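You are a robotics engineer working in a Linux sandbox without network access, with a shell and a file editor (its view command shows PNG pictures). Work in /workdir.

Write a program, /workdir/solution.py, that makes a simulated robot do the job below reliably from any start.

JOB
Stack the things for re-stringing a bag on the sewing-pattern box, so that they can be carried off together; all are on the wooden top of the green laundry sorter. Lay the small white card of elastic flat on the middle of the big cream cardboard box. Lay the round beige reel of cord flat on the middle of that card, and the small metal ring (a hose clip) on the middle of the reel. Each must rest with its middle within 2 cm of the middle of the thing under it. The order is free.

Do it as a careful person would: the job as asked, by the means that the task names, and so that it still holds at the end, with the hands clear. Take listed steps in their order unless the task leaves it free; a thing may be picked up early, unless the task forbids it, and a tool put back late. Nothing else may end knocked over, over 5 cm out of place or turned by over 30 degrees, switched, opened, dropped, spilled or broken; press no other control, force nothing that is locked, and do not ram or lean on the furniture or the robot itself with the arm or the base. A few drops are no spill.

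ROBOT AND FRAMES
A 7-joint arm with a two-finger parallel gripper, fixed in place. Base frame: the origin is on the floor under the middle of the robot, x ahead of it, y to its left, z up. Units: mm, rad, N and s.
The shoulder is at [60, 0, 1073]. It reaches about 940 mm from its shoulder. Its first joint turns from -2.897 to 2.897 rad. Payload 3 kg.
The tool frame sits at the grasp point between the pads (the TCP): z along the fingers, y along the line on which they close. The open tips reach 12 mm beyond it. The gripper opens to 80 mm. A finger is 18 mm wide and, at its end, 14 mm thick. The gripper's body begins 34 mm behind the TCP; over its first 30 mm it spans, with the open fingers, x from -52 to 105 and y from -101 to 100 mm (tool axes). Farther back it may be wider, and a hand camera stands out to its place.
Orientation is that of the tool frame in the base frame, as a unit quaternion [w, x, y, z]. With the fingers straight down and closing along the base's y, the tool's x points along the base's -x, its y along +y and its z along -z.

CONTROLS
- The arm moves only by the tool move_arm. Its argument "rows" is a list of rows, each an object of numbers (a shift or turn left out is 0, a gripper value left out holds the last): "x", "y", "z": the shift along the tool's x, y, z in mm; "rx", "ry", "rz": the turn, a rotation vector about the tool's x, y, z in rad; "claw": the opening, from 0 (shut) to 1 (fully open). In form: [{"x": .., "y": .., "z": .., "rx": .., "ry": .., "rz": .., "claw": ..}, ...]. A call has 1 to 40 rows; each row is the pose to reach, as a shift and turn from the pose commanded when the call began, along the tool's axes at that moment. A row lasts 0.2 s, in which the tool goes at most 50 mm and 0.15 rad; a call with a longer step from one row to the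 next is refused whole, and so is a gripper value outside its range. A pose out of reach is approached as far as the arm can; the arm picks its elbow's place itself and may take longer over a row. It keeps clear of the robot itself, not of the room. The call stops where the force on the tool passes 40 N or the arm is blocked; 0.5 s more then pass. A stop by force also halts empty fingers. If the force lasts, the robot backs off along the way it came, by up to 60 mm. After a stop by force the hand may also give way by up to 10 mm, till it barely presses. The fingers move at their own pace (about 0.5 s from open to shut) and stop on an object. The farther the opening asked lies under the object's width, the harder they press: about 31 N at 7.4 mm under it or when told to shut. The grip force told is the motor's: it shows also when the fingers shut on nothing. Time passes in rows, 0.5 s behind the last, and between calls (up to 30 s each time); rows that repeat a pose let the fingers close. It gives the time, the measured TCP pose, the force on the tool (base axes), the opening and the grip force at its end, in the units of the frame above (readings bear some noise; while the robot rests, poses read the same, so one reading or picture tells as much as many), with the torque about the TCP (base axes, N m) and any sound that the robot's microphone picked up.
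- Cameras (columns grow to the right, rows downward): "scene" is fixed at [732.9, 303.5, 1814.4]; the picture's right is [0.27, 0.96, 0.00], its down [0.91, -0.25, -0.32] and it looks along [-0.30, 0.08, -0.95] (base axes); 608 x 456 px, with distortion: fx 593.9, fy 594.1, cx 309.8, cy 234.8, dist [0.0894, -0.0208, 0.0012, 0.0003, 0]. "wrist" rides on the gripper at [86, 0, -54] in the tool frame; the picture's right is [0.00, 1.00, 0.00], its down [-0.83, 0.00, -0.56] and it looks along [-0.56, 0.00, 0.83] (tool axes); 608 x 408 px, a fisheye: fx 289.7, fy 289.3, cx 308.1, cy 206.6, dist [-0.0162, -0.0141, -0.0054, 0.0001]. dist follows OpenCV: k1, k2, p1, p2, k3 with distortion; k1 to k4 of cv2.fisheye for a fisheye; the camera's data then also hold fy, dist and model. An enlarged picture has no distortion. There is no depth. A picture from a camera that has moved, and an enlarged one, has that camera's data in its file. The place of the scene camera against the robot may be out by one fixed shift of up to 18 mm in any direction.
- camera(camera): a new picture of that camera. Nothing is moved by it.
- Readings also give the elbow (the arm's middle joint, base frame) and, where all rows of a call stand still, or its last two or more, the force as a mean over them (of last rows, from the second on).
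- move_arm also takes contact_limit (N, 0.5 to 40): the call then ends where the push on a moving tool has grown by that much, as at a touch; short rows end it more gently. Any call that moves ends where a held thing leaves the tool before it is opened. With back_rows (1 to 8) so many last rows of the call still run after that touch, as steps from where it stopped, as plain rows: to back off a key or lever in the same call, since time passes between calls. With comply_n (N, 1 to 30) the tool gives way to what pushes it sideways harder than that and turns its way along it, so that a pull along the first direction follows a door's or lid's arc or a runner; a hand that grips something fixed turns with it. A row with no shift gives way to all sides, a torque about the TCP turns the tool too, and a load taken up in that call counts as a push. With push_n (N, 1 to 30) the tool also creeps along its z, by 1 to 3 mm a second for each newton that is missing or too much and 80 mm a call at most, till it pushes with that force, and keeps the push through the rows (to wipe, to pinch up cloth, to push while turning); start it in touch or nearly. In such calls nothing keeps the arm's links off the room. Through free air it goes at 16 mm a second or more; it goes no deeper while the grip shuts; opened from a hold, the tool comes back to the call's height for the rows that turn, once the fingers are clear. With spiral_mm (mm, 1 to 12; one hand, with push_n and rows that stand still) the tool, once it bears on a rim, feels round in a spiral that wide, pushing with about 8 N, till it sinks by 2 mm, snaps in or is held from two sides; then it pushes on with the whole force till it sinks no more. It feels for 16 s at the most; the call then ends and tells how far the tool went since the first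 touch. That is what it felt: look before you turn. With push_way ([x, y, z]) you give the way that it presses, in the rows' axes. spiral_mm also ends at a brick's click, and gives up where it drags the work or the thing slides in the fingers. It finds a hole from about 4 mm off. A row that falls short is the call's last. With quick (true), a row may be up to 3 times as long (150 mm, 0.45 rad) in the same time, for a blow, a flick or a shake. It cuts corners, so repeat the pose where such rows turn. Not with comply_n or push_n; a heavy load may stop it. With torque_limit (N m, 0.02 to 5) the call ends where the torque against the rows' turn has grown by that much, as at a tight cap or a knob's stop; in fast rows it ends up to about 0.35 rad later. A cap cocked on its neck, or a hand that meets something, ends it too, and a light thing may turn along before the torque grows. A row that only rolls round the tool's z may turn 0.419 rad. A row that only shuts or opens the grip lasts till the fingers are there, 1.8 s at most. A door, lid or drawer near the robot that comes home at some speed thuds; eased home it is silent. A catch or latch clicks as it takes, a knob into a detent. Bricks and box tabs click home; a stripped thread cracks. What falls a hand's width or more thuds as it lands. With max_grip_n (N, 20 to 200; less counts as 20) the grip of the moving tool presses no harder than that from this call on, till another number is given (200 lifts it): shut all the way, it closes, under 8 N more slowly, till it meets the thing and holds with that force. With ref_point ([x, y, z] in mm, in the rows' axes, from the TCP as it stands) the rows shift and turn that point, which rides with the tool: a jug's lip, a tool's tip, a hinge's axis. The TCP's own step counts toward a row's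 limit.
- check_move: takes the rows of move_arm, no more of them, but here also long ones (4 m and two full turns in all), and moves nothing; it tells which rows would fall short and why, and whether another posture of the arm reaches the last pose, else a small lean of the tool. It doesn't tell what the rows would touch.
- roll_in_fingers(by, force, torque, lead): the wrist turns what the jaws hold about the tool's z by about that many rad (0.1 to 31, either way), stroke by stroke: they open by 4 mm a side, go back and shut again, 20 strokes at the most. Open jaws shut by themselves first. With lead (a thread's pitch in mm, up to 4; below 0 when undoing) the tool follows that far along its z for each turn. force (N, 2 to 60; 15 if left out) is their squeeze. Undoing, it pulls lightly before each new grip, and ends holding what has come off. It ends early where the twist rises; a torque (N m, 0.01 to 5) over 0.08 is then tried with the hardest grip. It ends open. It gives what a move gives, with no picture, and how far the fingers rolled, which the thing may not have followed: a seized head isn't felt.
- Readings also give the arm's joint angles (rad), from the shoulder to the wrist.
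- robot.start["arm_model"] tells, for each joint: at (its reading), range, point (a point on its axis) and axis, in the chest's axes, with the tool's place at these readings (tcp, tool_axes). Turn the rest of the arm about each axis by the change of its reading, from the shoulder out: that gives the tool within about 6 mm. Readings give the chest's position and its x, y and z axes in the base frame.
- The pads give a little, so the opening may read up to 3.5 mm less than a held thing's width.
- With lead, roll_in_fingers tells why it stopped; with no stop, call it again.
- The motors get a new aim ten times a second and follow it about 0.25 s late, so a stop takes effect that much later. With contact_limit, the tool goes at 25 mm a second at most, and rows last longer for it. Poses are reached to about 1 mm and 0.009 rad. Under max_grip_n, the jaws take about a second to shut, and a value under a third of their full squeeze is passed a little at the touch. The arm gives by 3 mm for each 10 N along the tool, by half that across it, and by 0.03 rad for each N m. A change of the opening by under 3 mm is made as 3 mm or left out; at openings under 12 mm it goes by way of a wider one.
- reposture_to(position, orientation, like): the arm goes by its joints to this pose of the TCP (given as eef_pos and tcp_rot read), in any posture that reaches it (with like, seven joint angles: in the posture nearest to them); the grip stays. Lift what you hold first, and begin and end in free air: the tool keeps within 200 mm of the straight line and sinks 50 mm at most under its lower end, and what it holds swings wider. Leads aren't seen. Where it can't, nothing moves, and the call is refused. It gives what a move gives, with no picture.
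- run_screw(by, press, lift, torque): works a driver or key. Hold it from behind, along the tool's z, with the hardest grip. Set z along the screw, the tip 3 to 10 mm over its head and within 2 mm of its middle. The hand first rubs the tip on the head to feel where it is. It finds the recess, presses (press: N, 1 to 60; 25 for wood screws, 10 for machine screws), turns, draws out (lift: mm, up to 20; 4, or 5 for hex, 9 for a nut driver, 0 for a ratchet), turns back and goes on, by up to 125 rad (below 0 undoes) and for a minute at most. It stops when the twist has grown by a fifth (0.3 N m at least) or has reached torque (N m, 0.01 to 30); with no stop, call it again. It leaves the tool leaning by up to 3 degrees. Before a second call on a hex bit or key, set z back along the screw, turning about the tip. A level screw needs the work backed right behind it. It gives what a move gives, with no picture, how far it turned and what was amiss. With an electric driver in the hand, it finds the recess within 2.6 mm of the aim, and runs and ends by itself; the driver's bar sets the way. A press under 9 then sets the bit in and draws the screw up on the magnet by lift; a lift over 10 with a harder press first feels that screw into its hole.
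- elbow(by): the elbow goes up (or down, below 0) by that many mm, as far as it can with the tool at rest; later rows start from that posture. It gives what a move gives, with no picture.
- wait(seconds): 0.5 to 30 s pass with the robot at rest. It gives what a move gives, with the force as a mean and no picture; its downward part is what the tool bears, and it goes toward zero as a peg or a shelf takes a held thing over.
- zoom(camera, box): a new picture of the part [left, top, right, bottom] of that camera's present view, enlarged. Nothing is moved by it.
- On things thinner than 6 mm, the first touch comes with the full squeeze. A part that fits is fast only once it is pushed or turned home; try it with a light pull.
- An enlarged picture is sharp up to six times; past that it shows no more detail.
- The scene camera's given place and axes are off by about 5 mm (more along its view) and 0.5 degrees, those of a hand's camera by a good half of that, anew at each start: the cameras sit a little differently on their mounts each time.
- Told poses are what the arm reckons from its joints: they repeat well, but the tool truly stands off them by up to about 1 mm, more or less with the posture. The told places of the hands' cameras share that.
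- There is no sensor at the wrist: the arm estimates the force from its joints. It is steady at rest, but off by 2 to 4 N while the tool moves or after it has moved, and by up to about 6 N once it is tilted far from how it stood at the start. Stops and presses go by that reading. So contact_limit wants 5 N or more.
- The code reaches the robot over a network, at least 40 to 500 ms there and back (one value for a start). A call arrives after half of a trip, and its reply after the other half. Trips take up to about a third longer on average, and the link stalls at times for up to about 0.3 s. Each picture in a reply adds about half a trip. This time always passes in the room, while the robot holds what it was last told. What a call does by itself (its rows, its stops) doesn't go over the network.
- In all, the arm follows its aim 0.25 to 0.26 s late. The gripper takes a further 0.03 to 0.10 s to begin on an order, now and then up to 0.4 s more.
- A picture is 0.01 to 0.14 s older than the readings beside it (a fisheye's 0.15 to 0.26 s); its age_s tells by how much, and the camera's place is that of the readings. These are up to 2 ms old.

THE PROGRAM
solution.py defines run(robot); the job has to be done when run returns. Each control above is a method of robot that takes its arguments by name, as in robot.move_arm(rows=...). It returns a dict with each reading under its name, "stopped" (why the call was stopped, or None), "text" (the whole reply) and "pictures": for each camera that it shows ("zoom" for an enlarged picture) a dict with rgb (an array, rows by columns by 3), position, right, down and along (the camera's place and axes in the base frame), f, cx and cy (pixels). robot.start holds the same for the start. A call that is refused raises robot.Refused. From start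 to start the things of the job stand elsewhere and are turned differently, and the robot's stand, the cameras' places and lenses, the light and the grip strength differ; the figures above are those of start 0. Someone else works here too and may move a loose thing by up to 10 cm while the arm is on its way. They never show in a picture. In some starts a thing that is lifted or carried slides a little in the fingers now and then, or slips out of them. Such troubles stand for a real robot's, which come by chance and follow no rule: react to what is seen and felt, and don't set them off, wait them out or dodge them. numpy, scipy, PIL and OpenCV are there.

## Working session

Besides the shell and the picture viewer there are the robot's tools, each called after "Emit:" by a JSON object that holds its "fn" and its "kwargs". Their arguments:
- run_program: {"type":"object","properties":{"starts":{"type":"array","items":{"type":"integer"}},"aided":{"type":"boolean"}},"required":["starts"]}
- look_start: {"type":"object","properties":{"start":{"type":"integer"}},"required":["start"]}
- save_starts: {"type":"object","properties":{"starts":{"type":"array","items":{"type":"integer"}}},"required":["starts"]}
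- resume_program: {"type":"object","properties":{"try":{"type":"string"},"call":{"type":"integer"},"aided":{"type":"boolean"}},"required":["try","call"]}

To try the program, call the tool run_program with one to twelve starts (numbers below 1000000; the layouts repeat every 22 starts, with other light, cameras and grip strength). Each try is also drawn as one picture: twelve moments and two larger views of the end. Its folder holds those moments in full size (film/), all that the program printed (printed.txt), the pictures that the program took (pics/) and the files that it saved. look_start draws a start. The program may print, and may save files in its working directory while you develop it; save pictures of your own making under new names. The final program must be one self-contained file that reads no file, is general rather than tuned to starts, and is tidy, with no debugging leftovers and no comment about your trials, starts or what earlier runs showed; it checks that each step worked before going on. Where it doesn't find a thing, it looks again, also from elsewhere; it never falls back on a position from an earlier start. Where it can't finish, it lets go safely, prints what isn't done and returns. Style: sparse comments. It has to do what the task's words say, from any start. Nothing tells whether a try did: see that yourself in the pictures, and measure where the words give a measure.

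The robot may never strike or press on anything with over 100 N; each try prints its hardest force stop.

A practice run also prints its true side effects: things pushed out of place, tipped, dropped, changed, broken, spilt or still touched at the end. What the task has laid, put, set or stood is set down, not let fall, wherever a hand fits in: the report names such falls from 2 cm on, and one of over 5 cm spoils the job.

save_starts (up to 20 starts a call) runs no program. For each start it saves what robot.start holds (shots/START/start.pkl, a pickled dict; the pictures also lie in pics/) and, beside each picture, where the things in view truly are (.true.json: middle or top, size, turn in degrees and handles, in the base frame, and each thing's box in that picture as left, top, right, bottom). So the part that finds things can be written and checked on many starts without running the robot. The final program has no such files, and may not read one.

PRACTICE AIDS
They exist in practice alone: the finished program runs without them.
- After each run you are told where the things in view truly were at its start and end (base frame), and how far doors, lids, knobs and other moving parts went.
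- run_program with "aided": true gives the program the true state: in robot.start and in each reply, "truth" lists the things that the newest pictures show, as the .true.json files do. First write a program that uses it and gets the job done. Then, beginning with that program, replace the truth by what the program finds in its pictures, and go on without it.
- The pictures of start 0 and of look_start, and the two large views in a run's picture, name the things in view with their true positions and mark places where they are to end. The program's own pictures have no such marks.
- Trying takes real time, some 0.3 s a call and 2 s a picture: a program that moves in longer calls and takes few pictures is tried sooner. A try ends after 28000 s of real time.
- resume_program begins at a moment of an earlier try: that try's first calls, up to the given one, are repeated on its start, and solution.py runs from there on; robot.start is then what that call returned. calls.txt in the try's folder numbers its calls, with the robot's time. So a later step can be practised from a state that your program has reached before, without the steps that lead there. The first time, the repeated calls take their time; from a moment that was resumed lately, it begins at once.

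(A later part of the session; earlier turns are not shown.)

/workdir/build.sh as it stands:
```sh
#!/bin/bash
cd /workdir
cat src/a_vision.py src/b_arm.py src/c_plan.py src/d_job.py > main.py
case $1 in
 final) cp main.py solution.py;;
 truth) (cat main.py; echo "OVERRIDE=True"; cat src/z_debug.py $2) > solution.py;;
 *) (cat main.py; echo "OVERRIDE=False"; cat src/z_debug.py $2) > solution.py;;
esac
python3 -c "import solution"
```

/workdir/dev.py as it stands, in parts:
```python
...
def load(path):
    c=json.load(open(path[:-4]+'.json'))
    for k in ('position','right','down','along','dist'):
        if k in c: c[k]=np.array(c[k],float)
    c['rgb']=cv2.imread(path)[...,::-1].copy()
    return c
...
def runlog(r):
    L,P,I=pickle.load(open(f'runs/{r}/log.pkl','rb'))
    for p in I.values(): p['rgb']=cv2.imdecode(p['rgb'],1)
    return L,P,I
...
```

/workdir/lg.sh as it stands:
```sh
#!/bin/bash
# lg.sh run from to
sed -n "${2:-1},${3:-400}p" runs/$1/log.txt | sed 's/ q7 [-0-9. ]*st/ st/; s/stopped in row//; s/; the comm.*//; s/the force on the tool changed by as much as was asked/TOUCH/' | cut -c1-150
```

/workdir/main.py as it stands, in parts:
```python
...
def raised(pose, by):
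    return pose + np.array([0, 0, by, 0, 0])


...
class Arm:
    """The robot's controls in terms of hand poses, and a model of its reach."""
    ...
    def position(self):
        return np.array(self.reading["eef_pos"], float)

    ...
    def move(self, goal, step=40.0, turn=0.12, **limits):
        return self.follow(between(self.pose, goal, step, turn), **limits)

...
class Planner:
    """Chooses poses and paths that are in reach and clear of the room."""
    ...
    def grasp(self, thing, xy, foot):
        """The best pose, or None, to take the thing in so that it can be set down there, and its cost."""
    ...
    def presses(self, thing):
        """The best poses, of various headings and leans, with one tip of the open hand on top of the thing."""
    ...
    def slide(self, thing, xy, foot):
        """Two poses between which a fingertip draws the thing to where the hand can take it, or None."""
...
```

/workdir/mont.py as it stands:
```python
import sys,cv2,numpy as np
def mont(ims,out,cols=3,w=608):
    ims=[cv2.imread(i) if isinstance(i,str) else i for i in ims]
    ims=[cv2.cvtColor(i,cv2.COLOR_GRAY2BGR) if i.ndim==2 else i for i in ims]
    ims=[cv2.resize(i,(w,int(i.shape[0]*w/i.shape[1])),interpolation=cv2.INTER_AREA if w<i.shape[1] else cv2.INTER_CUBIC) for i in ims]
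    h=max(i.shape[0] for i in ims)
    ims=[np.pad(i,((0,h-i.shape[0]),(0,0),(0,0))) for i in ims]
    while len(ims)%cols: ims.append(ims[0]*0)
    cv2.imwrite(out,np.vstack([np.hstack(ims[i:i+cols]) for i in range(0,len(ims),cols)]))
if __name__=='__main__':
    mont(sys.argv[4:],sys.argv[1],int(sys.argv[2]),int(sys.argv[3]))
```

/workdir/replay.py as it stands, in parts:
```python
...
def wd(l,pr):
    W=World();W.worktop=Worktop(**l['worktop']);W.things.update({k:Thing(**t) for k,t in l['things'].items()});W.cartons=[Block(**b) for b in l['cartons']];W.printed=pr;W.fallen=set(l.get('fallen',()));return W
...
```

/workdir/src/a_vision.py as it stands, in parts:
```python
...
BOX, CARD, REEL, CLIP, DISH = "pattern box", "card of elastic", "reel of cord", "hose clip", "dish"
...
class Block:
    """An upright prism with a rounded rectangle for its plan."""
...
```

Emit:
{"fn": "run_program", "kwargs": {"starts": [26,27,30,31,32,33], "aided": true}}

```text
start 26: the program ran to its end; ended at 277 s after 142 calls; force stops 0; side effects: none; picture: runs/018_start26/film.png
truly, at the start (base frame, mm): elastic card middle [603.0, 189.0, 873.0], turned 45.0 degrees; pattern box middle [525.0, 531.0, 903.0], turned -151.0 degrees; cord reel middle [431.0, 667.0, 878.0], turned 132.0 degrees; large hose clip middle [655.0, 243.0, 872.0], turned 14.0 degrees; colour catcher box middle [729.0, 292.0, 948.0], turned -45.0 degrees; colour catcher box middle [824.0, 204.0, 948.0], turned -42.0 degrees; colour catcher box middle [771.0, 331.0, 948.0], turned -43.0 degrees; sorter right drawer middle [742.0, 142.0, 751.0], slid to 0.0 (shut 0.0, open 257.0); colour catcher box middle [864.0, 240.0, 948.0], turned -47.0 degrees
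truly, at the end (base frame, mm): elastic card middle [525.0, 531.0, 943.0], turned 44.0 degrees; pattern box middle [525.0, 531.0, 903.0], turned -151.0 degrees; cord reel middle [526.0, 531.0, 958.0], turned -78.0 degrees; large hose clip middle [525.0, 532.0, 972.0], turned 14.0 degrees; colour catcher box middle [729.0, 292.0, 948.0], turned -45.0 degrees; colour catcher box middle [771.0, 331.0, 948.0], turned -43.0 degrees; coin middle [285.0, 679.0, 877.0], turned 155.0 degrees; sorter middle drawer middle [477.0, 407.0, 751.0], slid to 0.0 (shut 0.0, open 257.0); door key middle [263.0, 685.0, 880.0], turned 105.0 degrees; trinket dish middle [263.0, 684.0, 880.0], turned 75.0 degrees; coin middle [246.0, 668.0, 877.0], turned 75.0 degrees; coin middle [252.0, 704.0, 879.0], turned 114.0 degrees
truly, parts that move: sorter right drawer slides from 0 (shut) to 257 (open) mm: 0 at the start, 0 to 0 on the way, 0 at the end; sorter middle drawer slides from 0 (shut) to 257 (open) mm: 0 at the start, 0 to 0 on the way, 0 at the end
INJECT card aim -30 call 22
Trying again: the card of elastic is not in the fingers.
INJECT reel aim 54 call 63
Trying again: the reel of cord is not in the fingers.
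INJECT hose aim -22 call 112
Trying again: the hose clip is not in the fingers.
Done: the card, the reel and the hose clip are stacked on the box.

start 27: the program ran to its end; ended at 512 s after 242 calls; force stops 0; side effects: none; picture: runs/018_start27/film.png
truly, at the start (base frame, mm): elastic card middle [728.0, 288.0, 873.0], turned 45.0 degrees; pattern box middle [587.0, 660.0, 903.0], turned 40.0 degrees; cord reel middle [481.0, 455.0, 878.0], turned 96.0 degrees; large hose clip middle [636.0, 487.0, 872.0], turned 27.0 degrees; coin middle [291.0, 716.0, 877.0], turned 75.0 degrees; coin middle [329.0, 726.0, 877.0], turned 155.0 degrees; door key middle [308.0, 732.0, 880.0], turned 105.0 degrees; trinket dish middle [308.0, 732.0, 880.0], turned 75.0 degrees; sorter middle drawer middle [584.0, 442.0, 751.0], slid to 0.0 (shut 0.0, open 257.0); coin middle [296.0, 752.0, 879.0], turned 114.0 degrees
truly, at the end (base frame, mm): elastic card middle [590.0, 659.0, 943.0], turned -45.0 degrees; pattern box middle [587.0, 660.0, 903.0], turned 40.0 degrees; cord reel middle [590.0, 659.0, 958.0], turned 95.0 degrees; large hose clip middle [590.0, 658.0, 972.0], turned 31.0 degrees; coin middle [329.0, 726.0, 877.0], turned 155.0 degrees; door key middle [308.0, 732.0, 880.0], turned 105.0 degrees; trinket dish middle [308.0, 732.0, 880.0], turned 75.0 degrees; coin middle [291.0, 716.0, 877.0], turned 75.0 degrees; coin middle [296.0, 752.0, 879.0], turned 114.0 degrees; sorter middle drawer middle [584.0, 442.0, 751.0], slid to 0.0 (shut 0.0, open 257.0); sorter left drawer middle [319.0, 706.0, 751.0], slid to 0.0 (shut 0.0, open 257.0); colour catcher box middle [836.0, 327.0, 948.0], turned -45.0 degrees; colour catcher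 box middle [877.0, 366.0, 948.0], turned -43.0 degrees
truly, parts that move: sorter middle drawer slides from 0 (shut) to 257 (open) mm: 0 at the start, 0 to 0 on the way, 0 at the end; sorter left drawer slides from 0 (shut) to 257 (open) mm: 0 at the start, 0 to 0 on the way, 0 at the end; sorter right drawer slides from 0 (shut) to 257 (open) mm: 0 at the start, 0 to 0 on the way, 0 at the end
Trying again: the card of elastic does not show where it was.
INJECT card aim 51 call 32
Trying again: the card of elastic is not in the fingers.
lump 035_wrist card None ([613.0, 544.0, 904.0], 40.0, 56)
lump 037_wrist card (array([622.2, 533.8]), 41) ([613.0, 544.0, 904.0], 40.0, 56)
lump 040_wrist card (array([623.8, 534.9]), 35) ([613.0, 544.0, 904.0], 40.0, 56)
lump 042_wrist card None ([613.0, 544.0, 904.0], 40.0, 56)
lump 044_wrist card (array([632.1, 531. ]), 131) ([613.0, 544.0, 904.0], 40.0, 56)
Trying again: the card of elastic does not show where it was.
lump 055_wrist card (array([622. , 543.2]), 130) ([613.0, 544.0, 904.0], 40.0, 56)
Trying again: the card of elastic does not show where it was.
lump 065_wrist card None ([613.0, 544.0, 904.0], 40.0, 56)
lump 067_wrist card None ([613.0, 544.0, 904.0], 40.0, 56)
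lump 069_wrist card (array([616.7, 539.5]), 39) ([613.0, 544.0, 904.0], 40.0, 56)
moved 78 stic card [624.0, 530.0, 873.0] 40.0 tilt 0
moved 78 hose clip [645.0, 473.0, 872.0] 17.0 tilt 0
Trying again: the card of elastic is not in the fingers.
Trying again: the card of elastic does not show where it was.
INJECT reel aim 31 call 141
Trying again: the reel of cord is not in the fingers.
INJECT hose aim 39 call 184
Trying again: the hose clip is not in the fingers.
Trying again: the reel of cord does not lie well on the card of elastic.
lump 195_wrist reel None ([590.0, 659.0, 958.0], 95.0, 0)
Done: the card, the reel and the hose clip are stacked on the box.

start 30: the program ran to its end; ended at 337 s after 207 calls; force stops 0; side effects: hose clip was dropped, not set down; picture: runs/018_start30/film.png
truly, at the start (base frame, mm): elastic card middle [694.0, 260.0, 873.0], turned 45.0 degrees; pattern box middle [508.0, 440.0, 903.0], turned 122.0 degrees; cord reel middle [334.0, 590.0, 878.0], turned -43.0 degrees; large hose clip middle [718.0, 455.0, 872.0], turned 145.0 degrees
truly, at the end (base frame, mm): elastic card middle [507.0, 440.0, 943.0], turned 44.0 degrees; pattern box middle [508.0, 440.0, 903.0], turned 122.0 degrees; cord reel middle [507.0, 439.0, 958.0], turned -42.0 degrees; large hose clip middle [598.0, 681.0, 881.0], turned -77.0 degrees; coin middle [342.0, 763.0, 877.0], turned 155.0 degrees; door key middle [320.0, 769.0, 880.0], turned 105.0 degrees; trinket dish middle [320.0, 769.0, 880.0], turned 75.0 degrees; coin middle [304.0, 752.0, 877.0], turned 75.0 degrees; coin middle [309.0, 788.0, 879.0], turned 114.0 degrees
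truly, parts that move: sorter middle drawer slides from 0 (shut) to 257 (open) mm: 0 at the start, 0 to 0 on the way, 0 at the end; sorter left drawer slides from 0 (shut) to 257 (open) mm: 0 at the start, 0 to 0 on the way, 0 at the end; sorter right drawer slides from 0 (shut) to 257 (open) mm: 0 at the start, 0 to 0 on the way, 0 at the end
INJECT card aim 34 call 21
Trying again: the card of elastic is not in the fingers.
Trying again: the card of elastic does not show where it was.
moved 57 cord reel [404.0, 592.0, 878.0] -42.0 tilt 0
Trying again: the reel of cord does not show where it was.
INJECT reel aim 31 call 76
Trying again: the reel of cord is not in the fingers.
INJECT hose aim 36 call 121
Trying again: the hose clip is not in the fingers.
lump 124_wrist hose None ([598.0, 681.0, 881.0], -77.0, 90)
lump 133_wrist hose None ([598.0, 681.0, 881.0], -77.0, 90)
lump 142_wrist hose None ([598.0, 681.0, 881.0], -77.0, 90)
lump 171_wrist hose None ([598.0, 681.0, 881.0], -77.0, 90)
lump 179_wrist hose (array([595.9, 677. ]), 3) ([598.0, 681.0, 881.0], -77.0, 90)
lump 187_wrist hose (array([600.9, 684. ]), 108) ([598.0, 681.0, 881.0], -77.0, 90)
lump 194_wrist hose (array([594.9, 678. ]), 180) ([598.0, 681.0, 881.0], -77.0, 90)
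lump 203_wrist hose (array([595.4, 681.6]), 51) ([598.0, 681.0, 881.0], -77.0, 90)
slide hose clip [595.4 681.6]
Not done: the hand cannot get at the hose clip. Not known to be stacked: hose clip.

start 31: the program ran to its end; ended at 366 s after 194 calls; force stops 0; side effects: pattern box was pushed out of place; picture: runs/018_start31/film.png
truly, at the start (base frame, mm): elastic card middle [515.0, 241.0, 873.0], turned 45.0 degrees; pattern box middle [374.0, 523.0, 903.0], turned 148.0 degrees; cord reel middle [416.0, 793.0, 878.0], turned -115.0 degrees; large hose clip middle [603.0, 602.0, 872.0], turned -163.0 degrees; sorter middle drawer middle [477.0, 407.0, 751.0], slid to 0.0 (shut 0.0, open 257.0); coin middle [249.0, 745.0, 877.0], turned 75.0 degrees
truly, at the end (base frame, mm): elastic card middle [313.0, 535.0, 943.0], turned 25.0 degrees; pattern box middle [312.0, 537.0, 903.0], turned 147.0 degrees; cord reel middle [312.0, 536.0, 958.0], turned -112.0 degrees; large hose clip middle [312.0, 537.0, 972.0], turned -174.0 degrees; coin middle [249.0, 745.0, 877.0], turned 75.0 degrees; coin middle [287.0, 755.0, 877.0], turned 155.0 degrees; door key middle [266.0, 761.0, 880.0], turned 105.0 degrees; trinket dish middle [266.0, 761.0, 880.0], turned 75.0 degrees; coin middle [254.0, 781.0, 879.0], turned 114.0 degrees
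truly, parts that move: sorter middle drawer slides from 0 (shut) to 257 (open) mm: 0 at the start, 0 to 0 on the way, 0 at the end; sorter left drawer slides from 0 (shut) to 257 (open) mm: 0 at the start, 0 to 0 on the way, 0 at the end; sorter right drawer slides from 0 (shut) to 257 (open) mm: 0 at the start, 0 to 0 on the way, 0 at the end
INJECT card aim 29 call 19
Trying again: the card of elastic is not in the fingers.
moved 31 stic card [439.0, 347.0, 873.0] 25.0 tilt 180
moved 31 ttern box [312.0, 537.0, 903.0] 147.0 tilt 0
INJECT reel aim -13 call 58
Trying again: the reel of cord is not in the fingers.
Trying again: the card of elastic does not lie well on the pattern box.
Trying again: the card of elastic is not in the fingers.
INJECT hose aim 36 call 160
Trying again: the hose clip is not in the fingers.
Done: the card, the reel and the hose clip are stacked on the box.

start 32: the program ran to its end; ended at 284 s after 145 calls; force stops 0; side effects: none; picture: runs/018_start32/film.png
truly, at the start (base frame, mm): elastic card middle [657.0, 507.0, 873.0], turned 45.0 degrees; pattern box middle [342.0, 568.0, 903.0], turned -127.0 degrees; cord reel middle [162.0, 668.0, 878.0], turned 68.0 degrees; large hose clip middle [528.0, 359.0, 872.0], turned 41.0 degrees; coin middle [176.0, 810.0, 877.0], turned 75.0 degrees; coin middle [214.0, 820.0, 877.0], turned 155.0 degrees; door key middle [192.0, 826.0, 880.0], turned 105.0 degrees; trinket dish middle [193.0, 826.0, 880.0], turned 75.0 degrees; sorter left drawer middle [248.0, 706.0, 751.0], slid to 0.0 (shut 0.0, open 257.0); coin middle [181.0, 846.0, 879.0], turned 114.0 degrees
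truly, at the end (base frame, mm): elastic card middle [345.0, 567.0, 943.0], turned 45.0 degrees; pattern box middle [342.0, 568.0, 903.0], turned -127.0 degrees; cord reel middle [344.0, 567.0, 958.0], turned 67.0 degrees; large hose clip middle [343.0, 568.0, 972.0], turned -123.0 degrees; coin middle [214.0, 820.0, 877.0], turned 155.0 degrees; coin middle [176.0, 810.0, 877.0], turned 75.0 degrees; door key middle [192.0, 826.0, 880.0], turned 105.0 degrees; trinket dish middle [193.0, 826.0, 880.0], turned 75.0 degrees; coin middle [181.0, 846.0, 879.0], turned 114.0 degrees; sorter middle drawer middle [513.0, 442.0, 751.0], slid to 0.0 (shut 0.0, open 257.0)
truly, parts that move: sorter left drawer slides from 0 (shut) to 257 (open) mm: 0 at the start, 0 to 0 on the way, 0 at the end; sorter middle drawer slides from 0 (shut) to 257 (open) mm: 0 at the start, 0 to 0 on the way, 0 at the end; sorter right drawer slides from 0 (shut) to 257 (open) mm: 0 at the start, 0 to 0 on the way, 0 at the end
INJECT card aim -46 call 22
Trying again: the card of elastic is not in the fingers.
INJECT reel aim 29 call 61
Trying again: the reel of cord is not in the fingers.
INJECT hose aim 45 call 104
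Trying again: the hose clip is not in the fingers.
lump 107_wrist hose (array([532.1, 373.2]), 180) ([539.0, 368.0, 872.0], -123.0, 180)
Done: the card, the reel and the hose clip are stacked on the box.

start 33: the program ran to its end; ended at 259 s after 143 calls; force stops 0; side effects: none; picture: runs/018_start33/film.png
truly, at the start (base frame, mm): elastic card middle [583.0, 240.0, 873.0], turned 45.0 degrees; pattern box middle [501.0, 600.0, 903.0], turned 54.0 degrees; cord reel middle [335.0, 404.0, 878.0], turned -144.0 degrees; large hose clip middle [619.0, 463.0, 872.0], turned 90.0 degrees; sorter middle drawer middle [513.0, 371.0, 751.0], slid to 0.0 (shut 0.0, open 257.0); colour catcher box middle [765.0, 256.0, 948.0], turned -45.0 degrees
truly, at the end (base frame, mm): elastic card middle [501.0, 601.0, 943.0], turned 93.0 degrees; pattern box middle [501.0, 600.0, 903.0], turned 54.0 degrees; cord reel middle [501.0, 601.0, 958.0], turned -141.0 degrees; large hose clip middle [501.0, 598.0, 972.0], turned 103.0 degrees; coin middle [224.0, 740.0, 877.0], turned 155.0 degrees; sorter middle drawer middle [513.0, 371.0, 751.0], slid to 0.0 (shut 0.0, open 257.0); door key middle [202.0, 745.0, 880.0], turned 105.0 degrees; trinket dish middle [202.0, 745.0, 880.0], turned 75.0 degrees; coin middle [186.0, 729.0, 877.0], turned 75.0 degrees; coin middle [191.0, 765.0, 879.0], turned 114.0 degrees; sorter left drawer middle [248.0, 636.0, 751.0], slid to 0.0 (shut 0.0, open 257.0); colour catcher box middle [765.0, 256.0, 948.0], turned -45.0 degrees; colour catcher box middle [806.0, 295.0, 948.0], turned -43.0 degrees
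truly, parts that move: sorter middle drawer slides from 0 (shut) to 257 (open) mm: 0 at the start, 0 to 0 on the way, 0 at the end; sorter left drawer slides from 0 (shut) to 257 (open) mm: 0 at the start, 0 to 0 on the way, 0 at the end; sorter right drawer slides from 0 (shut) to 257 (open) mm: 0 at the start, 0 to 0 on the way, 0 at the end
INJECT card aim -44 call 21
Trying again: the card of elastic is not in the fingers.
moved 49 cord reel [363.0, 393.0, 878.0] -144.0 tilt 0
moved 50 cord reel [378.0, 387.0, 878.0] -144.0 tilt 0
moved 51 cord reel [399.0, 380.0, 878.0] -143.0 tilt 0
INJECT reel aim 18 call 63
Trying again: the reel of cord is not in the fingers.
INJECT hose aim -16 call 108
Trying again: the hose clip is not in the fingers.
Done: the card, the reel and the hose clip are stacked on the box.
```

```bash
cd /workdir && n=$(grep -n "INJECT card" runs/018_start31/log.txt | cut -d: -f1); ./lg.sh 018_start31 $((n-4)) $((n+125)) | grep -v "top 4\|dish" | cut -c1-125; python3 -c "
from dev import *
L,P,I=runlog('018_start31')
print([k for k in I if 19<int(k[:3])<75])"
```

```text
 15 t28.7 mv4 [515.7 241.8 906.3 -44.9   0.4] F [-0.4, -0.6, -1.3] op 52.5 19.2 st 429.0  
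 16 t30.4 mv5 [515.4 241.1 986.2 -44.9   0.3] F [0.8, 0.3, -0.9] op 52.1 18.3 st 443.0  
 17 t32.8 mv9 [410.1 449.4 986.5 -37.2   0.4] F [1.6, 1.0, -1.7] op 79.9 0.1 st 496.0  
 18 t36.4 mv3 [409.9 448.8 986.1 -37.2   0.3] F [0.2, 0.6, -0.9] op 0.0 25.8 st 496.0  
INJECT card aim 29 call 19
Trying again: the card of elastic is not in the fingers.
 20 t39.5 mv5 [ 409.6  448.9 1026.7  -37.2    0.3] F [0.8, 0.6, -1.4] op 0.0 26.0 st 507.0  
 21 t42.9 mv14 [ 410.7  448.2 1072.9   51.7    0.3] F [0.3, 1.1, -1.4] op 0.0 26.0 st 522.0  
   see 022_wrist patt [311.5 535.8] foot 868 score 0.22 ERR [-62.5  12.8] dz 0 dyaw -1
   see 022_wrist card [438.1 345.7] foot 868 score 0.22 ERR [-77.9 104.7] dz -100 dyaw -20
   see 022_wrist card [438.1 345.7] foot 868 score 0.22 ERR [-77.9 104.7] dz -100 dyaw -20
 23 t45.7 mv4 [ 438.8  345.6 1073.5   42.8   -0. ] F [0.7, 0.6, -0.8] op 0.0 25.3 st 473.0  
   see 024_wrist patt [311.  535.1] foot 868 score 0.21 ERR [-63.   12.1] dz 0 dyaw -1
   see 024_wrist card [437.8 345.9] foot 868 score 0.21 ERR [-78.2 104.9] dz -100 dyaw -20
   see 024_wrist card [437.9 346. ] foot 868 score 0.21 ERR [-78.1 105. ] dz -100 dyaw -20
 25 t49.5 mv3 [ 438.6  346.  1073.5   42.8   -0.1] F [0.7, 0.7, -0.8] op 75.2 0.1 st 473.0  
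 26 t53.0 mv12 [437.7 346.2 956.1 114.8  -0.2] F [0.2, -0.1, -1.0] op 75.2 0.1 st 434.0  
   see 027_wrist patt NOT FOUND
   see 027_wrist card [439.2 346.5] foot 868 score 0.22 ERR [-76.8 105.5] dz -100 dyaw -20
 28 t57.1 mv13 [439.6 346.  897.8 114.8  -0.1] F [0.6, 0.9, -0.4] op 75.2 0.0 st 427.0  
   see 029_wrist card [438.7 347.1] foot 868 score 0.23 ERR [-77.3 106.1] dz -100 dyaw -20
 30 t59.4 mv7 [438.9 346.4 881.9 114.9   0.1] F [1.3, 0.7, 0.2] op 75.2 0.2 st 425.0  
moved 31 stic card [439.0, 347.0, 873.0] 25.0 tilt 180
moved 31 ttern box [312.0, 537.0, 903.0] 147.0 tilt 0
 31 t61.3 mv3 [439.  346.5 881.9 114.9   0.1] F [1.2, 0.6, 0.2] op 52.5 18.7 st 426.0  
 32 t62.7 mv4 [439.  346.2 906.3 114.9   0.1] F [0.8, 0.6, -1.8] op 52.5 18.3 st 427.0  
 33 t64.7 mv6 [439.  346.5 987.3 114.9   0.3] F [0.8, 1.2, -1.6] op 52.5 18.9 st 442.0  
 34 t67.9 mv13 [310.1 534.6 986.6 115.3   0.3] F [1.0, 0.3, 0.0] op 52.5 18.6 st 516.0  
   held true-model [ 1.4 -0.5] 0.3 tilt 180
   see 035_wrist patt [313.3 535.6] foot 868 score 0.21 ERR [ 1.3 -1.4] dz 0 dyaw 0
 36 t69.7 mv3 [313.6 535.9 967.6 115.3  -0.2] F [0.2, 0.7, -0.1] op 52.5 18.5 st 515.0  
 37 t73.3 mv16 [313.1 535.8 951.6 115.3   0.1] F [0.4, -0.4, 1.6] op 52.5 18.7 st 511.0  15: TOUCH
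   held true-model [ 1.2 -0.4] 0.3 tilt 180
   see 038_wrist patt [312.  535.7] foot 868 score 0.21 ERR [ 0.  -1.3] dz 0 dyaw -0
 39 t75.2 mv3 [313.1 535.8 951.6 115.3   0.1] F [0.8, 0.0, 0.1] op 58.4 0.1 st 511.0  
 40 t76.2 mv2 [313.  536.1 954.2 115.3   0.1] F [1.1, 0.2, -1.9] op 58.4 0.1 st 512.0  
 41 t77.6 mv3 [312.9 536.1 954.2 115.3   0.1] F [1.3, 0.2, -1.9] op 75.2 0.0 st 512.0  
 42 t79.0 mv4 [312.5 535.6 989.6 115.3   0.1] F [0.0, 0.7, -0.6] op 75.2 0.0 st 519.0  
 43 t81.4 mv9 [ 312.7  535.8 1072.7   64.7    0.3] F [0.3, 0.9, -2.0] op 75.2 0.0 st 544.0  
   see 044_wrist patt [311.6 535.8] foot 868 score 0.21 ERR [-0.4 -1.2] dz 0 dyaw 0
   see 044_wrist card [312.7 535.7] foot 938 score 0.16 ERR [-0.3 -1.3] dz 0 dyaw 3
 45 t87.1 mv6 [ 345.   693.5 1072.3   65.3   -0.1] F [1.3, -0.4, -1.6] op 75.2 0.0 st 693.0  
   see 046_wrist patt NOT FOUND
   see 046_wrist reel [415.5 790.4] foot 868 score 0.37 ERR [-0.5 -2.6] dz 0 dyaw 0
   see 046_wrist reel [415.5 790.4] foot 868 score 0.37 ERR [-0.5 -2.6] dz 0 dyaw 0
 47 t89.9 mv3 [ 345.   693.3 1072.8   65.3   -0.1] F [1.1, -0.5, -1.1] op 79.9 0.0 st 693.0  
 48 t93.4 mv14 [414.6 790.7 959.5  45.2  24.8] F [0.1, 0.7, 0.3] op 79.9 0.2 st 706.0  
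   see 049_wrist reel [415.1 791.7] foot 868 score 0.37 ERR [-0.9 -1.3] dz 0 dyaw 0
 50 t96.5 mv11 [415.3 791.7 910.1  44.7  25.2] F [0.0, 0.3, -0.7] op 79.9 0.1 st 705.0  
   see 051_wrist reel [415.5 792.7] foot 868 score 0.24 ERR [-0.5 -0.3] dz 0 dyaw 0
 52 t99.2 mv10 [415.4 791.6 883.7  45.2  25.2] F [0.3, 1.0, -0.7] op 79.9 0.1 st 706.0  
 53 t100.6 mv3 [415.7 791.8 884.   45.2  24.8] F [-0.2, 1.0, -1.6] op 62.0 33.0 st 707.0  
 54 t102.0 mv4 [415.8 791.6 908.8  45.2  24.6] F [0.3, 1.1, -1.2] op 62.0 32.9 st 707.0  
 55 t104.7 mv10 [415.4 791.5 999.3  45.1  24.7] F [0.2, 0.8, -2.6] op 62.0 33.1 st 711.0  
 56 t107.5 mv10 [312.4 536.4 997.6  45.2  25.2] F [-0.9, 0.7, -0.4] op 79.9 0.1 st 441.0  
 57 t109.1 mv3 [312.4 536.6 997.7  45.2  25.1] F [-1.0, 0.6, -0.5] op 0.0 25.2 st 441.0  
INJECT reel aim -13 call 58
Trying again: the reel of cord is not in the fingers.
 59 t112.2 mv5 [ 312.2  536.4 1038.5   45.1   25.2] F [-0.3, 0.7, -1.2] op 0.0 25.3 st 448.0  
 60 t114.0 mv6 [ 311.6  536.2 1073.    64.8   -0.1] F [0.0, -0.1, -1.8] op 0.0 25.1 st 546.0  
   see 061_wrist patt [312.3 534.6] foot 868 score 0.17 ERR [ 0.3 -2.4] dz 0 dyaw -0
   see 061_wrist reel [328.  573.5] foot 938 score 0.26 ERR [-2.  -3.5] dz 2 dyaw 0
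   see 061_wrist reel [327.3 573.1] foot 938 score 0.27 ERR [-2.7 -3.9] dz 2 dyaw 0
   see 062_wrist patt [312.2 535.1] foot 868 score 0.21 ERR [ 0.2 -1.9] dz 0 dyaw 0
   see 062_wrist card NOT FOUND
 63 t122.7 mv8 [ 312.6  535.3 1072.9  110.5   -0.1] F [0.5, 0.2, -0.8] op 0.0 24.8 st 545.0  
   see 064_wrist patt [313.3 534.8] foot 868 score 0.21 ERR [ 1.3 -2.2] dz 0 dyaw 0
   see 064_wrist card NOT FOUND
 65 t130.1 mv15 [ 313.3  534.7 1072.6   18.8    0. ] F [0.4, 1.2, -1.0] op 0.0 25.0 st 544.0  
   see 066_wrist patt [311.5 536.6] foot 868 score 0.22 ERR [-0.5 -0.4] dz 0 dyaw -0
   see 066_wrist card NOT FOUND
Trying again: the card of elastic does not lie well on the pattern box.
 67 t135.5 mv2 [ 313.2  534.8 1072.7   18.9    0.3] F [-0.3, -0.1, -0.5] op 0.0 25.4 st 543.0  
 68 t137.7 mv8 [ 326.7  575.  1073.3   65.3    0. ] F [0.1, 1.6, -1.5] op 0.0 24.8 st 584.0  
   see 069_wrist patt [311.9 535.2] foot 868 score 0.22 ERR [-0.1 -1.8] dz 0 dyaw 0
   see 069_wrist card NOT FOUND
   see 069_wrist reel [328.4 573.5] foot 938 score 0.27 ERR [-1.6 -3.5] dz 2 dyaw 0
   see 069_wrist reel [328.5 573.7] foot 938 score 0.27 ERR [-1.5 -3.3] dz 2 dyaw 0
 70 t146.6 mv3 [ 326.6  575.  1073.5   65.1    0. ] F [0.0, 1.8, -1.6] op 79.9 0.0 st 584.0  
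 71 t148.4 mv3 [ 327.9  573.3 1027.4   55.2    5. ] F [0.2, 0.8, -0.5] op 79.9 0.0 st 549.0  
   see 072_wrist patt [312.2 535.1] foot 868 score 0.22 ERR [ 0.2 -1.9] dz 0 dyaw 0
   see 072_wrist reel [328.4 573.6] foot 938 score 0.28 ERR [-1.6 -3.4] dz 2 dyaw 0
 73 t153.2 mv11 [328.6 574.1 978.   55.2   5. ] F [0.1, 0.6, -0.1] op 79.9 0.1 st 538.0  
   see 074_wrist reel [331.1 576.1] foot 938 score 0.13 ERR [ 1.1 -0.9] dz 2 dyaw 0
 75 t157.1 mv10 [327.9 573.8 952.4  55.2   5. ] F [1.0, 0.3, -0.2] op 79.9 0.1 st 533.0  
 76 t158.4 mv3 [327.9 573.8 952.3  54.7   5. ] F [0.8, 0.8, -0.7] op 62.0 32.8 st 533.0  
 77 t159.8 mv4 [328.1 573.6 977.2  54.7   5. ] F [1.1, 0.1, -2.2] op 62.0 33.0 st 537.0  
 78 t163.3 mv14 [514.  397.7 976.6  54.7   5. ] F [0.0, 1.2, -0.5] op 62.0 33.0 st 509.0  
 79 t164.7 mv4 [513.3 397.7 916.9  54.8   4.8] F [0.7, 0.2, -1.1] op 62.0 33.4 st 500.0  
 80 t165.7 mv2 [513.1 397.2 898.3  54.8   4.8] F [0.5, -0.4, 0.0] op 62.0 33.0 st 498.0  
 81 t169.2 mv16 [513.2 397.  882.6  54.8   5.3] F [-0.7, -0.5, 1.6] op 61.4 31.9 st 496.0  14: TOUCH
 82 t170.5 mv3 [513.2 397.  882.6  54.8   5.3] F [-0.4, 0.3, 0.5] op 67.7 0.1 st 496.0  
 83 t171.5 mv2 [513.3 396.9 885.7  54.8   5.3] F [0.9, 0.8, -0.4] op 67.7 0.0 st 496.0  
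 84 t172.9 mv3 [513.3 397.  885.7  54.8   5.3] F [1.0, 0.7, -0.4] op 79.9 0.0 st 496.0  
 85 t174.3 mv4 [513.3 396.9 920.5  54.8   5.3] F [0.3, 0.2, -1.6] op 79.9 0.0 st 498.0  
 86 t176.0 mv5 [ 512.8  397.3 1073.2   54.8    5.3] F [0.4, 1.0, -1.7] op 79.9 0.0 st 534.0  
 87 t178.2 mv8 [ 313.6  535.7 1071.3   64.6   -0.2] F [-0.2, 0.7, -0.5] op 79.9 0.0 st 545.0  
   see 088_wrist patt [312.2 535.1] foot 868 score 0.21 ERR [ 0.2 -1.9] dz 0 dyaw -0
   see 088_wrist card [313.  535.9] foot 938 score 0.18 ERR [ 0.  -1.1] dz 0 dyaw 2
   see 088_wrist reel [516.1 397.2] foot 868 score 0.39 ERR [ 1.1 -1.8] dz 0 dyaw 0
   see 088_wrist card [313.  535.9] foot 938 score 0.18 ERR [ 0.  -1.1] dz 0 dyaw 2
 89 t185.6 mv3 [ 313.8  535.5 1071.3   64.5   -0.2] F [-0.2, 0.7, -0.6] op 74.9 0.0 st 545.0  
 90 t188.4 mv9 [ 313.8  536.2 1026.5  116.8    0. ] F [1.4, -0.5, -0.6] op 74.9 0.0 st 530.0  
   see 091_wrist patt [313.9 535.5] foot 868 score 0.21 ERR [ 1.9 -1.5] dz 0 dyaw 0
   see 091_wrist card [313.3 536.6] foot 938 score 0.21 ERR [ 0.3 -0.4] dz 0 dyaw 0
 92 t192.6 mv2 [ 312.7  537.  1026.5  115.3    0.2] F [0.8, 0.3, -1.9] op 74.9 0.1 st 530.0  
 93 t195.8 mv13 [313.8 536.  967.8 115.3  -0. ] F [-0.1, 1.2, -0.9] op 74.9 0.0 st 515.0  
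   see 094_wrist card [312.8 536.4] foot 938 score 0.28 ERR [-0.2 -0.6] dz 0 dyaw -0
 95 t199.4 mv7 [313.2 536.4 951.3 115.3  -0. ] F [1.2, 0.7, -0.9] op 74.9 0.0 st 512.0  
 96 t201.4 mv3 [313.2 536.4 951.3 115.7   0. ] F [0.9, 0.5, -0.3] op 52.5 19.7 st 512.0  
 97 t202.9 mv4 [313.2 536.5 976.1 115.7  -0.3] F [0.4, 1.5, -0.8] op 34.6 0.0 st 518.0  4: the held thing left the tool
Trying again: the card of elastic is not in the fingers.
 98 t204.5 mv5 [ 313.1  536.  1016.2  115.7   -0.2] F [-0.1, -0.5, -1.6] op 0.0 15.4 st 527.0  
 99 t206.9 mv9 [ 313.2  537.1 1072.7   64.6    0.2] F [0.2, 0.8, -1.2] op 0.0 15.4 st 545.0  
   see 100_wrist patt [312.4 535.6] foot 868 score 0.21 ERR [ 0.4 -1.4] dz 0 dyaw 0
   see 100_wrist card [313.8 536.2] foot 938 score 0.17 ERR [ 0.8 -0.8] dz 0 dyaw 2
   see 100_wrist reel [517.  398.1] foot 868 score 0.39 ERR [ 2.  -0.9] dz 0 dyaw 0
['022_wrist', '024_wrist', '027_wrist', '029_wrist', '035_wrist', '038_wrist', '044_wrist', '046_wrist', '049_wrist', '051_wrist', '061_wrist', '062_wrist', '064_wrist', '066_wrist', '069_wrist', '072_wrist', '074_wrist']
```

```bash
cd /workdir && python3 - <<'E'
import pickle
s=pickle.load(open('shots/7/start.pkl','rb'))
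m=s['arm_model']
open('src/x_resume.py','w').write(f'''
_run2=run
def run(robot):
    if 'arm_model' not in robot.start or 'eef_pos' not in robot.start or 'scene' not in robot.start['pictures']:
        o=robot.wait(seconds=.5); o['arm_model']=dict(point=[{list(map(float,m['point'][0]))}],range=[{list(map(float,m['range'][-1]))}]); o['chest position']=[0,0,1073.]
        robot.start=o; a=Arm(robot); a.move(raised(a.pose,1100-a.position[2])); a.move(np.array([400,80,1120,0.2,0]))
        robot.start={{**o,**a.reading,'pictures':robot.camera(camera='scene')['pictures']}}
    _run2(robot)
''')
E
./build.sh dev src/x_resume.py
```

```text
(no output)
```

Emit:
{"fn": "resume_program", "kwargs": {"try": "005_start7", "call": 31, "aided": true}}

```text
start 7: the program ran to its end; ended at 174 s after 59 calls; force stops 0; side effects: none; picture: runs/019_start7/film.png
truly, at the start (base frame, mm): elastic card middle [398.0, 505.0, 873.0], turned 45.0 degrees; pattern box middle [516.0, 631.0, 903.0], turned 145.0 degrees; cord reel middle [369.0, 750.0, 878.0], turned 169.0 degrees; large hose clip middle [681.0, 498.0, 872.0], turned -108.0 degrees; colour catcher box middle [765.0, 327.0, 948.0], turned -45.0 degrees; colour catcher box middle [859.0, 239.0, 948.0], turned -42.0 degrees
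truly, at the end (base frame, mm): elastic card middle [555.0, 577.0, 943.0], turned 45.0 degrees; pattern box middle [554.0, 575.0, 903.0], turned 144.0 degrees; cord reel middle [554.0, 577.0, 958.0], turned 170.0 degrees; large hose clip middle [681.0, 498.0, 872.0], turned -108.0 degrees; colour catcher box middle [765.0, 327.0, 948.0], turned -45.0 degrees; colour catcher box middle [806.0, 366.0, 948.0], turned -43.0 degrees; colour catcher box middle [859.0, 239.0, 948.0], turned -42.0 degrees; colour catcher box middle [899.0, 275.0, 948.0], turned -47.0 degrees
truly, parts that move: sorter left drawer slides from 0 (shut) to 257 (open) mm: 0 at the start, 0 to 0 on the way, 0 at the end; sorter middle drawer slides from 0 (shut) to 257 (open) mm: 0 at the start, 0 to 0 on the way, 0 at the end
slide hose clip [678.2 498.8]
Not done: the hand cannot get at the hose clip. Not known to be stacked: hose clip.
```

```bash
cd /workdir && tail -12 runs/019_start7/log.txt | cut -c1-150; cat t6.py; cat > t11.py <<'E'
from replay import *
import pickle
L,P,I=runlog('019_start7');l=L[-1];W=wd(l,None)
class R: start=pickle.load(open('shots/7/start.pkl','rb'))
arm=Arm(R);pl=Planner(arm,W)
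t=W.things[CLIP];b=W.things[REEL]
print(W.cartons,W.worktop)
true=[Block(np.array(c),np.radians(y),(55,20),1028) for c,y in(((765,327),-45),((806,366),-43),((859,239),-42),((899,275),-47))]
for nm,c in(('seen',W.cartons),('true',true),('none',[])):
  W.cartons=c
  for lc in (6,1):
    main.LEAST_CLEARANCE=lc
    p,cost=pl.presses(t);print(nm,lc,pl.grasp(t,b.xy,b.top),p[0],cost[:3],pl.slide(t,b.xy,b.top))
E
python3 t11.py
```

```text
   see 049_wrist reel [551.4 576.5] foot 948 score 0.31 ERR [-2.6 -0.5] dz 0 dyaw 0
   top 45.3 532 cartons [920.8 274.5][100.6 229. ] dist 244 true 271 stickout -8
 50 t166.8 mv5 [ 655.4  457.9 1072.7   37.9   -0.3] F [0.8, 1.0, -1.3] op 80.0 0.0 q7 0.051 -0.01 st 695.0  
   see 051_wrist patt [550.7 574. ] foot 868 score 0.21 ERR [-3.3 -1. ] dz 0 dyaw 0
   top 45.3 532 cartons [992.4 222.6][ 95.4 311.5] dist 101 true 116 stickout 0
   see 052_zoom hose [678.2 498.8] foot 868 score 0.36 ERR [-2.8  0.8] dz 0 dyaw 0
 53 t169.7 mv3 [ 600.1  420.5 1073.    37.9   -0.2] F [-0.5, 1.0, -1.1] op 80.0 0.0 q7 0.058 -0.0 st 632.0  
   see 054_wrist patt [550.6 574.5] foot 868 score 0.20 ERR [-3.4 -0.5] dz 0 dyaw 0
   top 45.3 532 cartons [1020.1  203.8][ 95.  346.7] dist 114 true 129 stickout 2
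slide hose clip [678.2 498.8]
 55 t174.3 mv2 [ 600.2  420.7 1072.9   37.9   -0.2] F [-0.8, 0.9, -1.1] op 80.0 0.0 q7 0.058 -0.0 st 632.0  
Not done: the hand cannot get at the hose clip. Not known to be stacked: hose clip.
import os,time
os.environ['OMP_NUM_THREADS']='1';os.environ['OPENBLAS_NUM_THREADS']='1'
from t5 import *
from multiprocessing import Pool
arm,_=world(0)
def sample_world(seed):
    rng=np.random.default_rng(seed);W=World();w=W.worktop=Worktop(np.pi/4,rng.choice([433,483,483,533,533,583])-2.)
    a=rng.choice([-351,-351,-300,-251.]);W.cartons=[Block(w.point(285.,a-100.),np.pi/4,(72+8,100+10),1028.)]
    W.things[DISH]=Thing(DISH,w.point(rng.uniform(135,190),a+rng.uniform(520,700)),868.)
    for n in STACK:
        while 1:
            t=Thing(n,w.point(rng.uniform(39,374),a+rng.uniform(-110,720)),868.,np.pi/4 if n==CARD else rng.uniform(0,7))
            h=t.hull()[:,:2]
            if not 430<length(t.xy-(60,0))<872 or w.depth(h).max()>404 or (n==BOX and not 85<w.depth(t.xy)<300): continue
            if all(b.beside(h).min()>(45 if b.top>930 else 30) and t.block.beside(b.xy)>0 for b in W.obstacles(None)[1:]): break
        W.things[n]=t
    return W,a
def one(seed):
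    W,a=sample_world(seed);P=Planner(arm,W);box=W.things[BOX];foot=box.top;out=[];w=W.worktop
    for n in STACK[1:]:
        t=W.things[n];g=P.grasp(t,box.xy,foot)[0]
        if g is None:
            t0=time.time();alt=P.slide(t,box.xy,foot)
            out.append(f"{seed} {n[:4]} {'aside' if alt else 'NONE'} depth {w.depth(t.xy):.0f} r {length(t.xy-(60,0)):.0f} carton {W.cartons[0].beside(t.xy):.0f} box {box.block.beside(t.xy):.0f} {time.time()-t0:.0f}s {alt and (deg(alt[0])[3:],turned((alt[1]-alt[0])[:2],-w.heading))}")
        W.things[n]=replace(t,xy=box.xy,foot=foot);foot+=t.shape.height
    return out
if __name__=='__main__':
    R=Pool().map(one,range(int(sys.argv[1])))
    print('\n'.join(sum(R,[])[:45]));print(sum(any('NONE' in x for x in r) for r in R),'of',len(R),'aside',sum(any('aside' in x for x in r) for r in R))
[Block(xy=array([992.44, 222.61]), yaw=np.float64(0.8621705063007348), half=array([ 95.39, 311.45]), top=1028.0, rounding=0.0)] Worktop(heading=np.float64(0.7898491989863959), front=np.float64(531.5285282406572))
seen 6 (None, 24.0) [711.59 465.67 891.85   0.79  -0.79] [inf inf inf] None
seen 1 (None, 24.0) [645.12 465.37 889.74  -0.78  -0.09] [8.22  inf  inf] (array([645.12, 465.37, 889.74,  -0.78,  -0.09]), array([539.52, 358.83, 889.74,  -0.78,  -0.09]))
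true 6 (None, 24.0) [651.42 460.13 889.74  -0.61  -0.09] [5.7  6.26  inf] (array([651.42, 460.13, 889.74,  -0.61,  -0.09]), array([609.18, 417.52, 889.74,  -0.61,  -0.09]))
true 1 (None, 24.0) [651.42 460.13 889.74  -0.61  -0.09] [5.7  6.26 7.01] (array([645.12, 465.37, 890.38,  -0.78,  -0.17]), array([574.72, 394.34, 890.38,  -0.78,  -0.17]))
none 6 (None, 24.0) [651.42 460.13 890.92  -0.61  -0.26] [0.81 1.38 1.96] None
none 1 (array([678.2 , 498.75, 884.49,  -0.96,  -0.61]), np.float64(21.121378854306677)) [651.42 460.13 890.92  -0.61  -0.26] [0.81 1.38 1.96] None
```

```bash
cd /workdir && grep -H "held true-model" runs/*/log.txt | python3 -c "
import sys,re
n=0
for l in sys.stdin:
    m=re.match(r'runs/(\S+)/log.txt:\s+held true-model \[\s*(\S+)\s+(\S+)\s*\] (\S+) tilt (\S+)',l)
    if not m: continue
    n+=1;a,b,z,t=map(float,m.groups()[1:])
    if max(abs(a),abs(b))>4 or abs(z)>2.5 or 4<t<176: print(l.strip())
print(n)"; grep -c "left the tool" runs/*/log.txt | grep -v ":0" | tr '\n' ' '; grep -h -B3 "left the tool" runs/01[2-9]*/log.txt runs/00[78]*/log.txt | grep "left the" | cut -c1-60
```

```text
runs/005_start1/log.txt:   held true-model [-0.4 -0.4] -8.1 tilt 1
runs/007_start1/log.txt:   held true-model [0.  0.1] -3.6 tilt 1
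runs/008_start4/log.txt:   held true-model [-0.6  0.1] -3.5 tilt 0
runs/008_start7/log.txt:   held true-model [ 4.1 -0.9] -12.2 tilt 24
runs/008_start7/log.txt:   held true-model [ 3.2 -1. ] -12.8 tilt 25
runs/008_start7/log.txt:   held true-model [ 4.5 -1.2] -12.7 tilt 25
runs/008_start7/log.txt:   held true-model [ 4.1 -1.3] -12.7 tilt 25
runs/008_start7/log.txt:   held true-model [ 4.3 -1. ] -13.0 tilt 25
runs/008_start7/log.txt:   held true-model [ 3.7 -1.4] -13.2 tilt 25
runs/008_start9/log.txt:   held true-model [-1.  -0.5] -19.7 tilt 30
runs/008_start9/log.txt:   held true-model [-0.1  0.3] -20.1 tilt 30
runs/008_start9/log.txt:   held true-model [-0.8 -0.1] -20.1 tilt 30
runs/008_start9/log.txt:   held true-model [-0.2 -0.1] -20.3 tilt 30
runs/008_start9/log.txt:   held true-model [-1.   0.1] -19.8 tilt 30
runs/008_start9/log.txt:   held true-model [-0.4 -0.1] -19.9 tilt 30
runs/012_start5/log.txt:   held true-model [ 4.5 -0.5] -1.8 tilt 3
runs/012_start5/log.txt:   held true-model [ 4.8 -0.2] -0.7 tilt 1
runs/012_start9/log.txt:   held true-model [-1.3 -0.5] -19.3 tilt 30
runs/012_start9/log.txt:   held true-model [-4.1 -0.1] -9.0 tilt 30
runs/013_start7/log.txt:   held true-model [ 5.  -1.3] -14.5 tilt 30
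runs/013_start8/log.txt:   held true-model [-0.3  0.3] -3.2 tilt 2
runs/014_start29/log.txt:   held true-model [-1.6  0.6] -0.2 tilt 5
runs/014_start29/log.txt:   held true-model [-1.3 -0.2] 0.4 tilt 5
runs/014_start29/log.txt:   held true-model [ 1.3 -0.2] -1.4 tilt 21
runs/014_start29/log.txt:   held true-model [ 1.1 -0.1] -1.1 tilt 20
runs/018_start27/log.txt:   held true-model [-1.2  1.1] -4.7 tilt 3
runs/018_start27/log.txt:   held true-model [-1.5  0.3] -3.6 tilt 1
198
runs/005_start4/log.txt:2 runs/007_start0/log.txt:1 runs/007_start2/log.txt:1 runs/008_start4/log.txt:1 runs/008_start5/log.txt:1 runs/013_start10/log.txt:2 runs/013_start25/log.txt:1 runs/014_start27/log.txt:1 runs/014_start29/log.txt:1 runs/018_start31/log.txt:1 runs/018_start33/log.txt:1  20 t41.2 mv4 [652.7 504.1 984.2 134.6  -5.1] F [1.6, -0.6, 
 37 t76.7 mv5 [652.6 505.4 987.1 134.7  -4.9] F [0.5, -1.6, 
 26 t50.1 mv4 [614.3 235.  907.  -43.8  10. ] F [-0.2, -1.0,
 87 t155.0 mv6 [511.8 515.  998.6  45.1  25.3] F [0.1, -2.7,
 17 t33.5 mv7 [483.7 595.7 992.   45.3   4.7] F [-0.8, 0.0, 
 97 t202.9 mv4 [313.2 536.5 976.1 115.7  -0.3] F [0.4, 1.5, 
 61 t122.2 mv7 [446.1 482.8 996.4  50.2  -0.1] F [-1.7, 0.1,
 20 t50.7 mv10 [509.2 354.1 987.4 -45.2  -0.1] F [-1.5, -1.3
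 40 t75.2 mv12 [530.5 493.9 996.6  65.3   5. ] F [-0.7, 1.2,
 21 t38.5 mv4 [603.3 188.3 910.5  44.9   0.1] F [1.3, 0.4, 0
 53 t93.5 mv5 [479.1 455.1 977.7  45.   25.4] F [-1.3, 1.3, 
```

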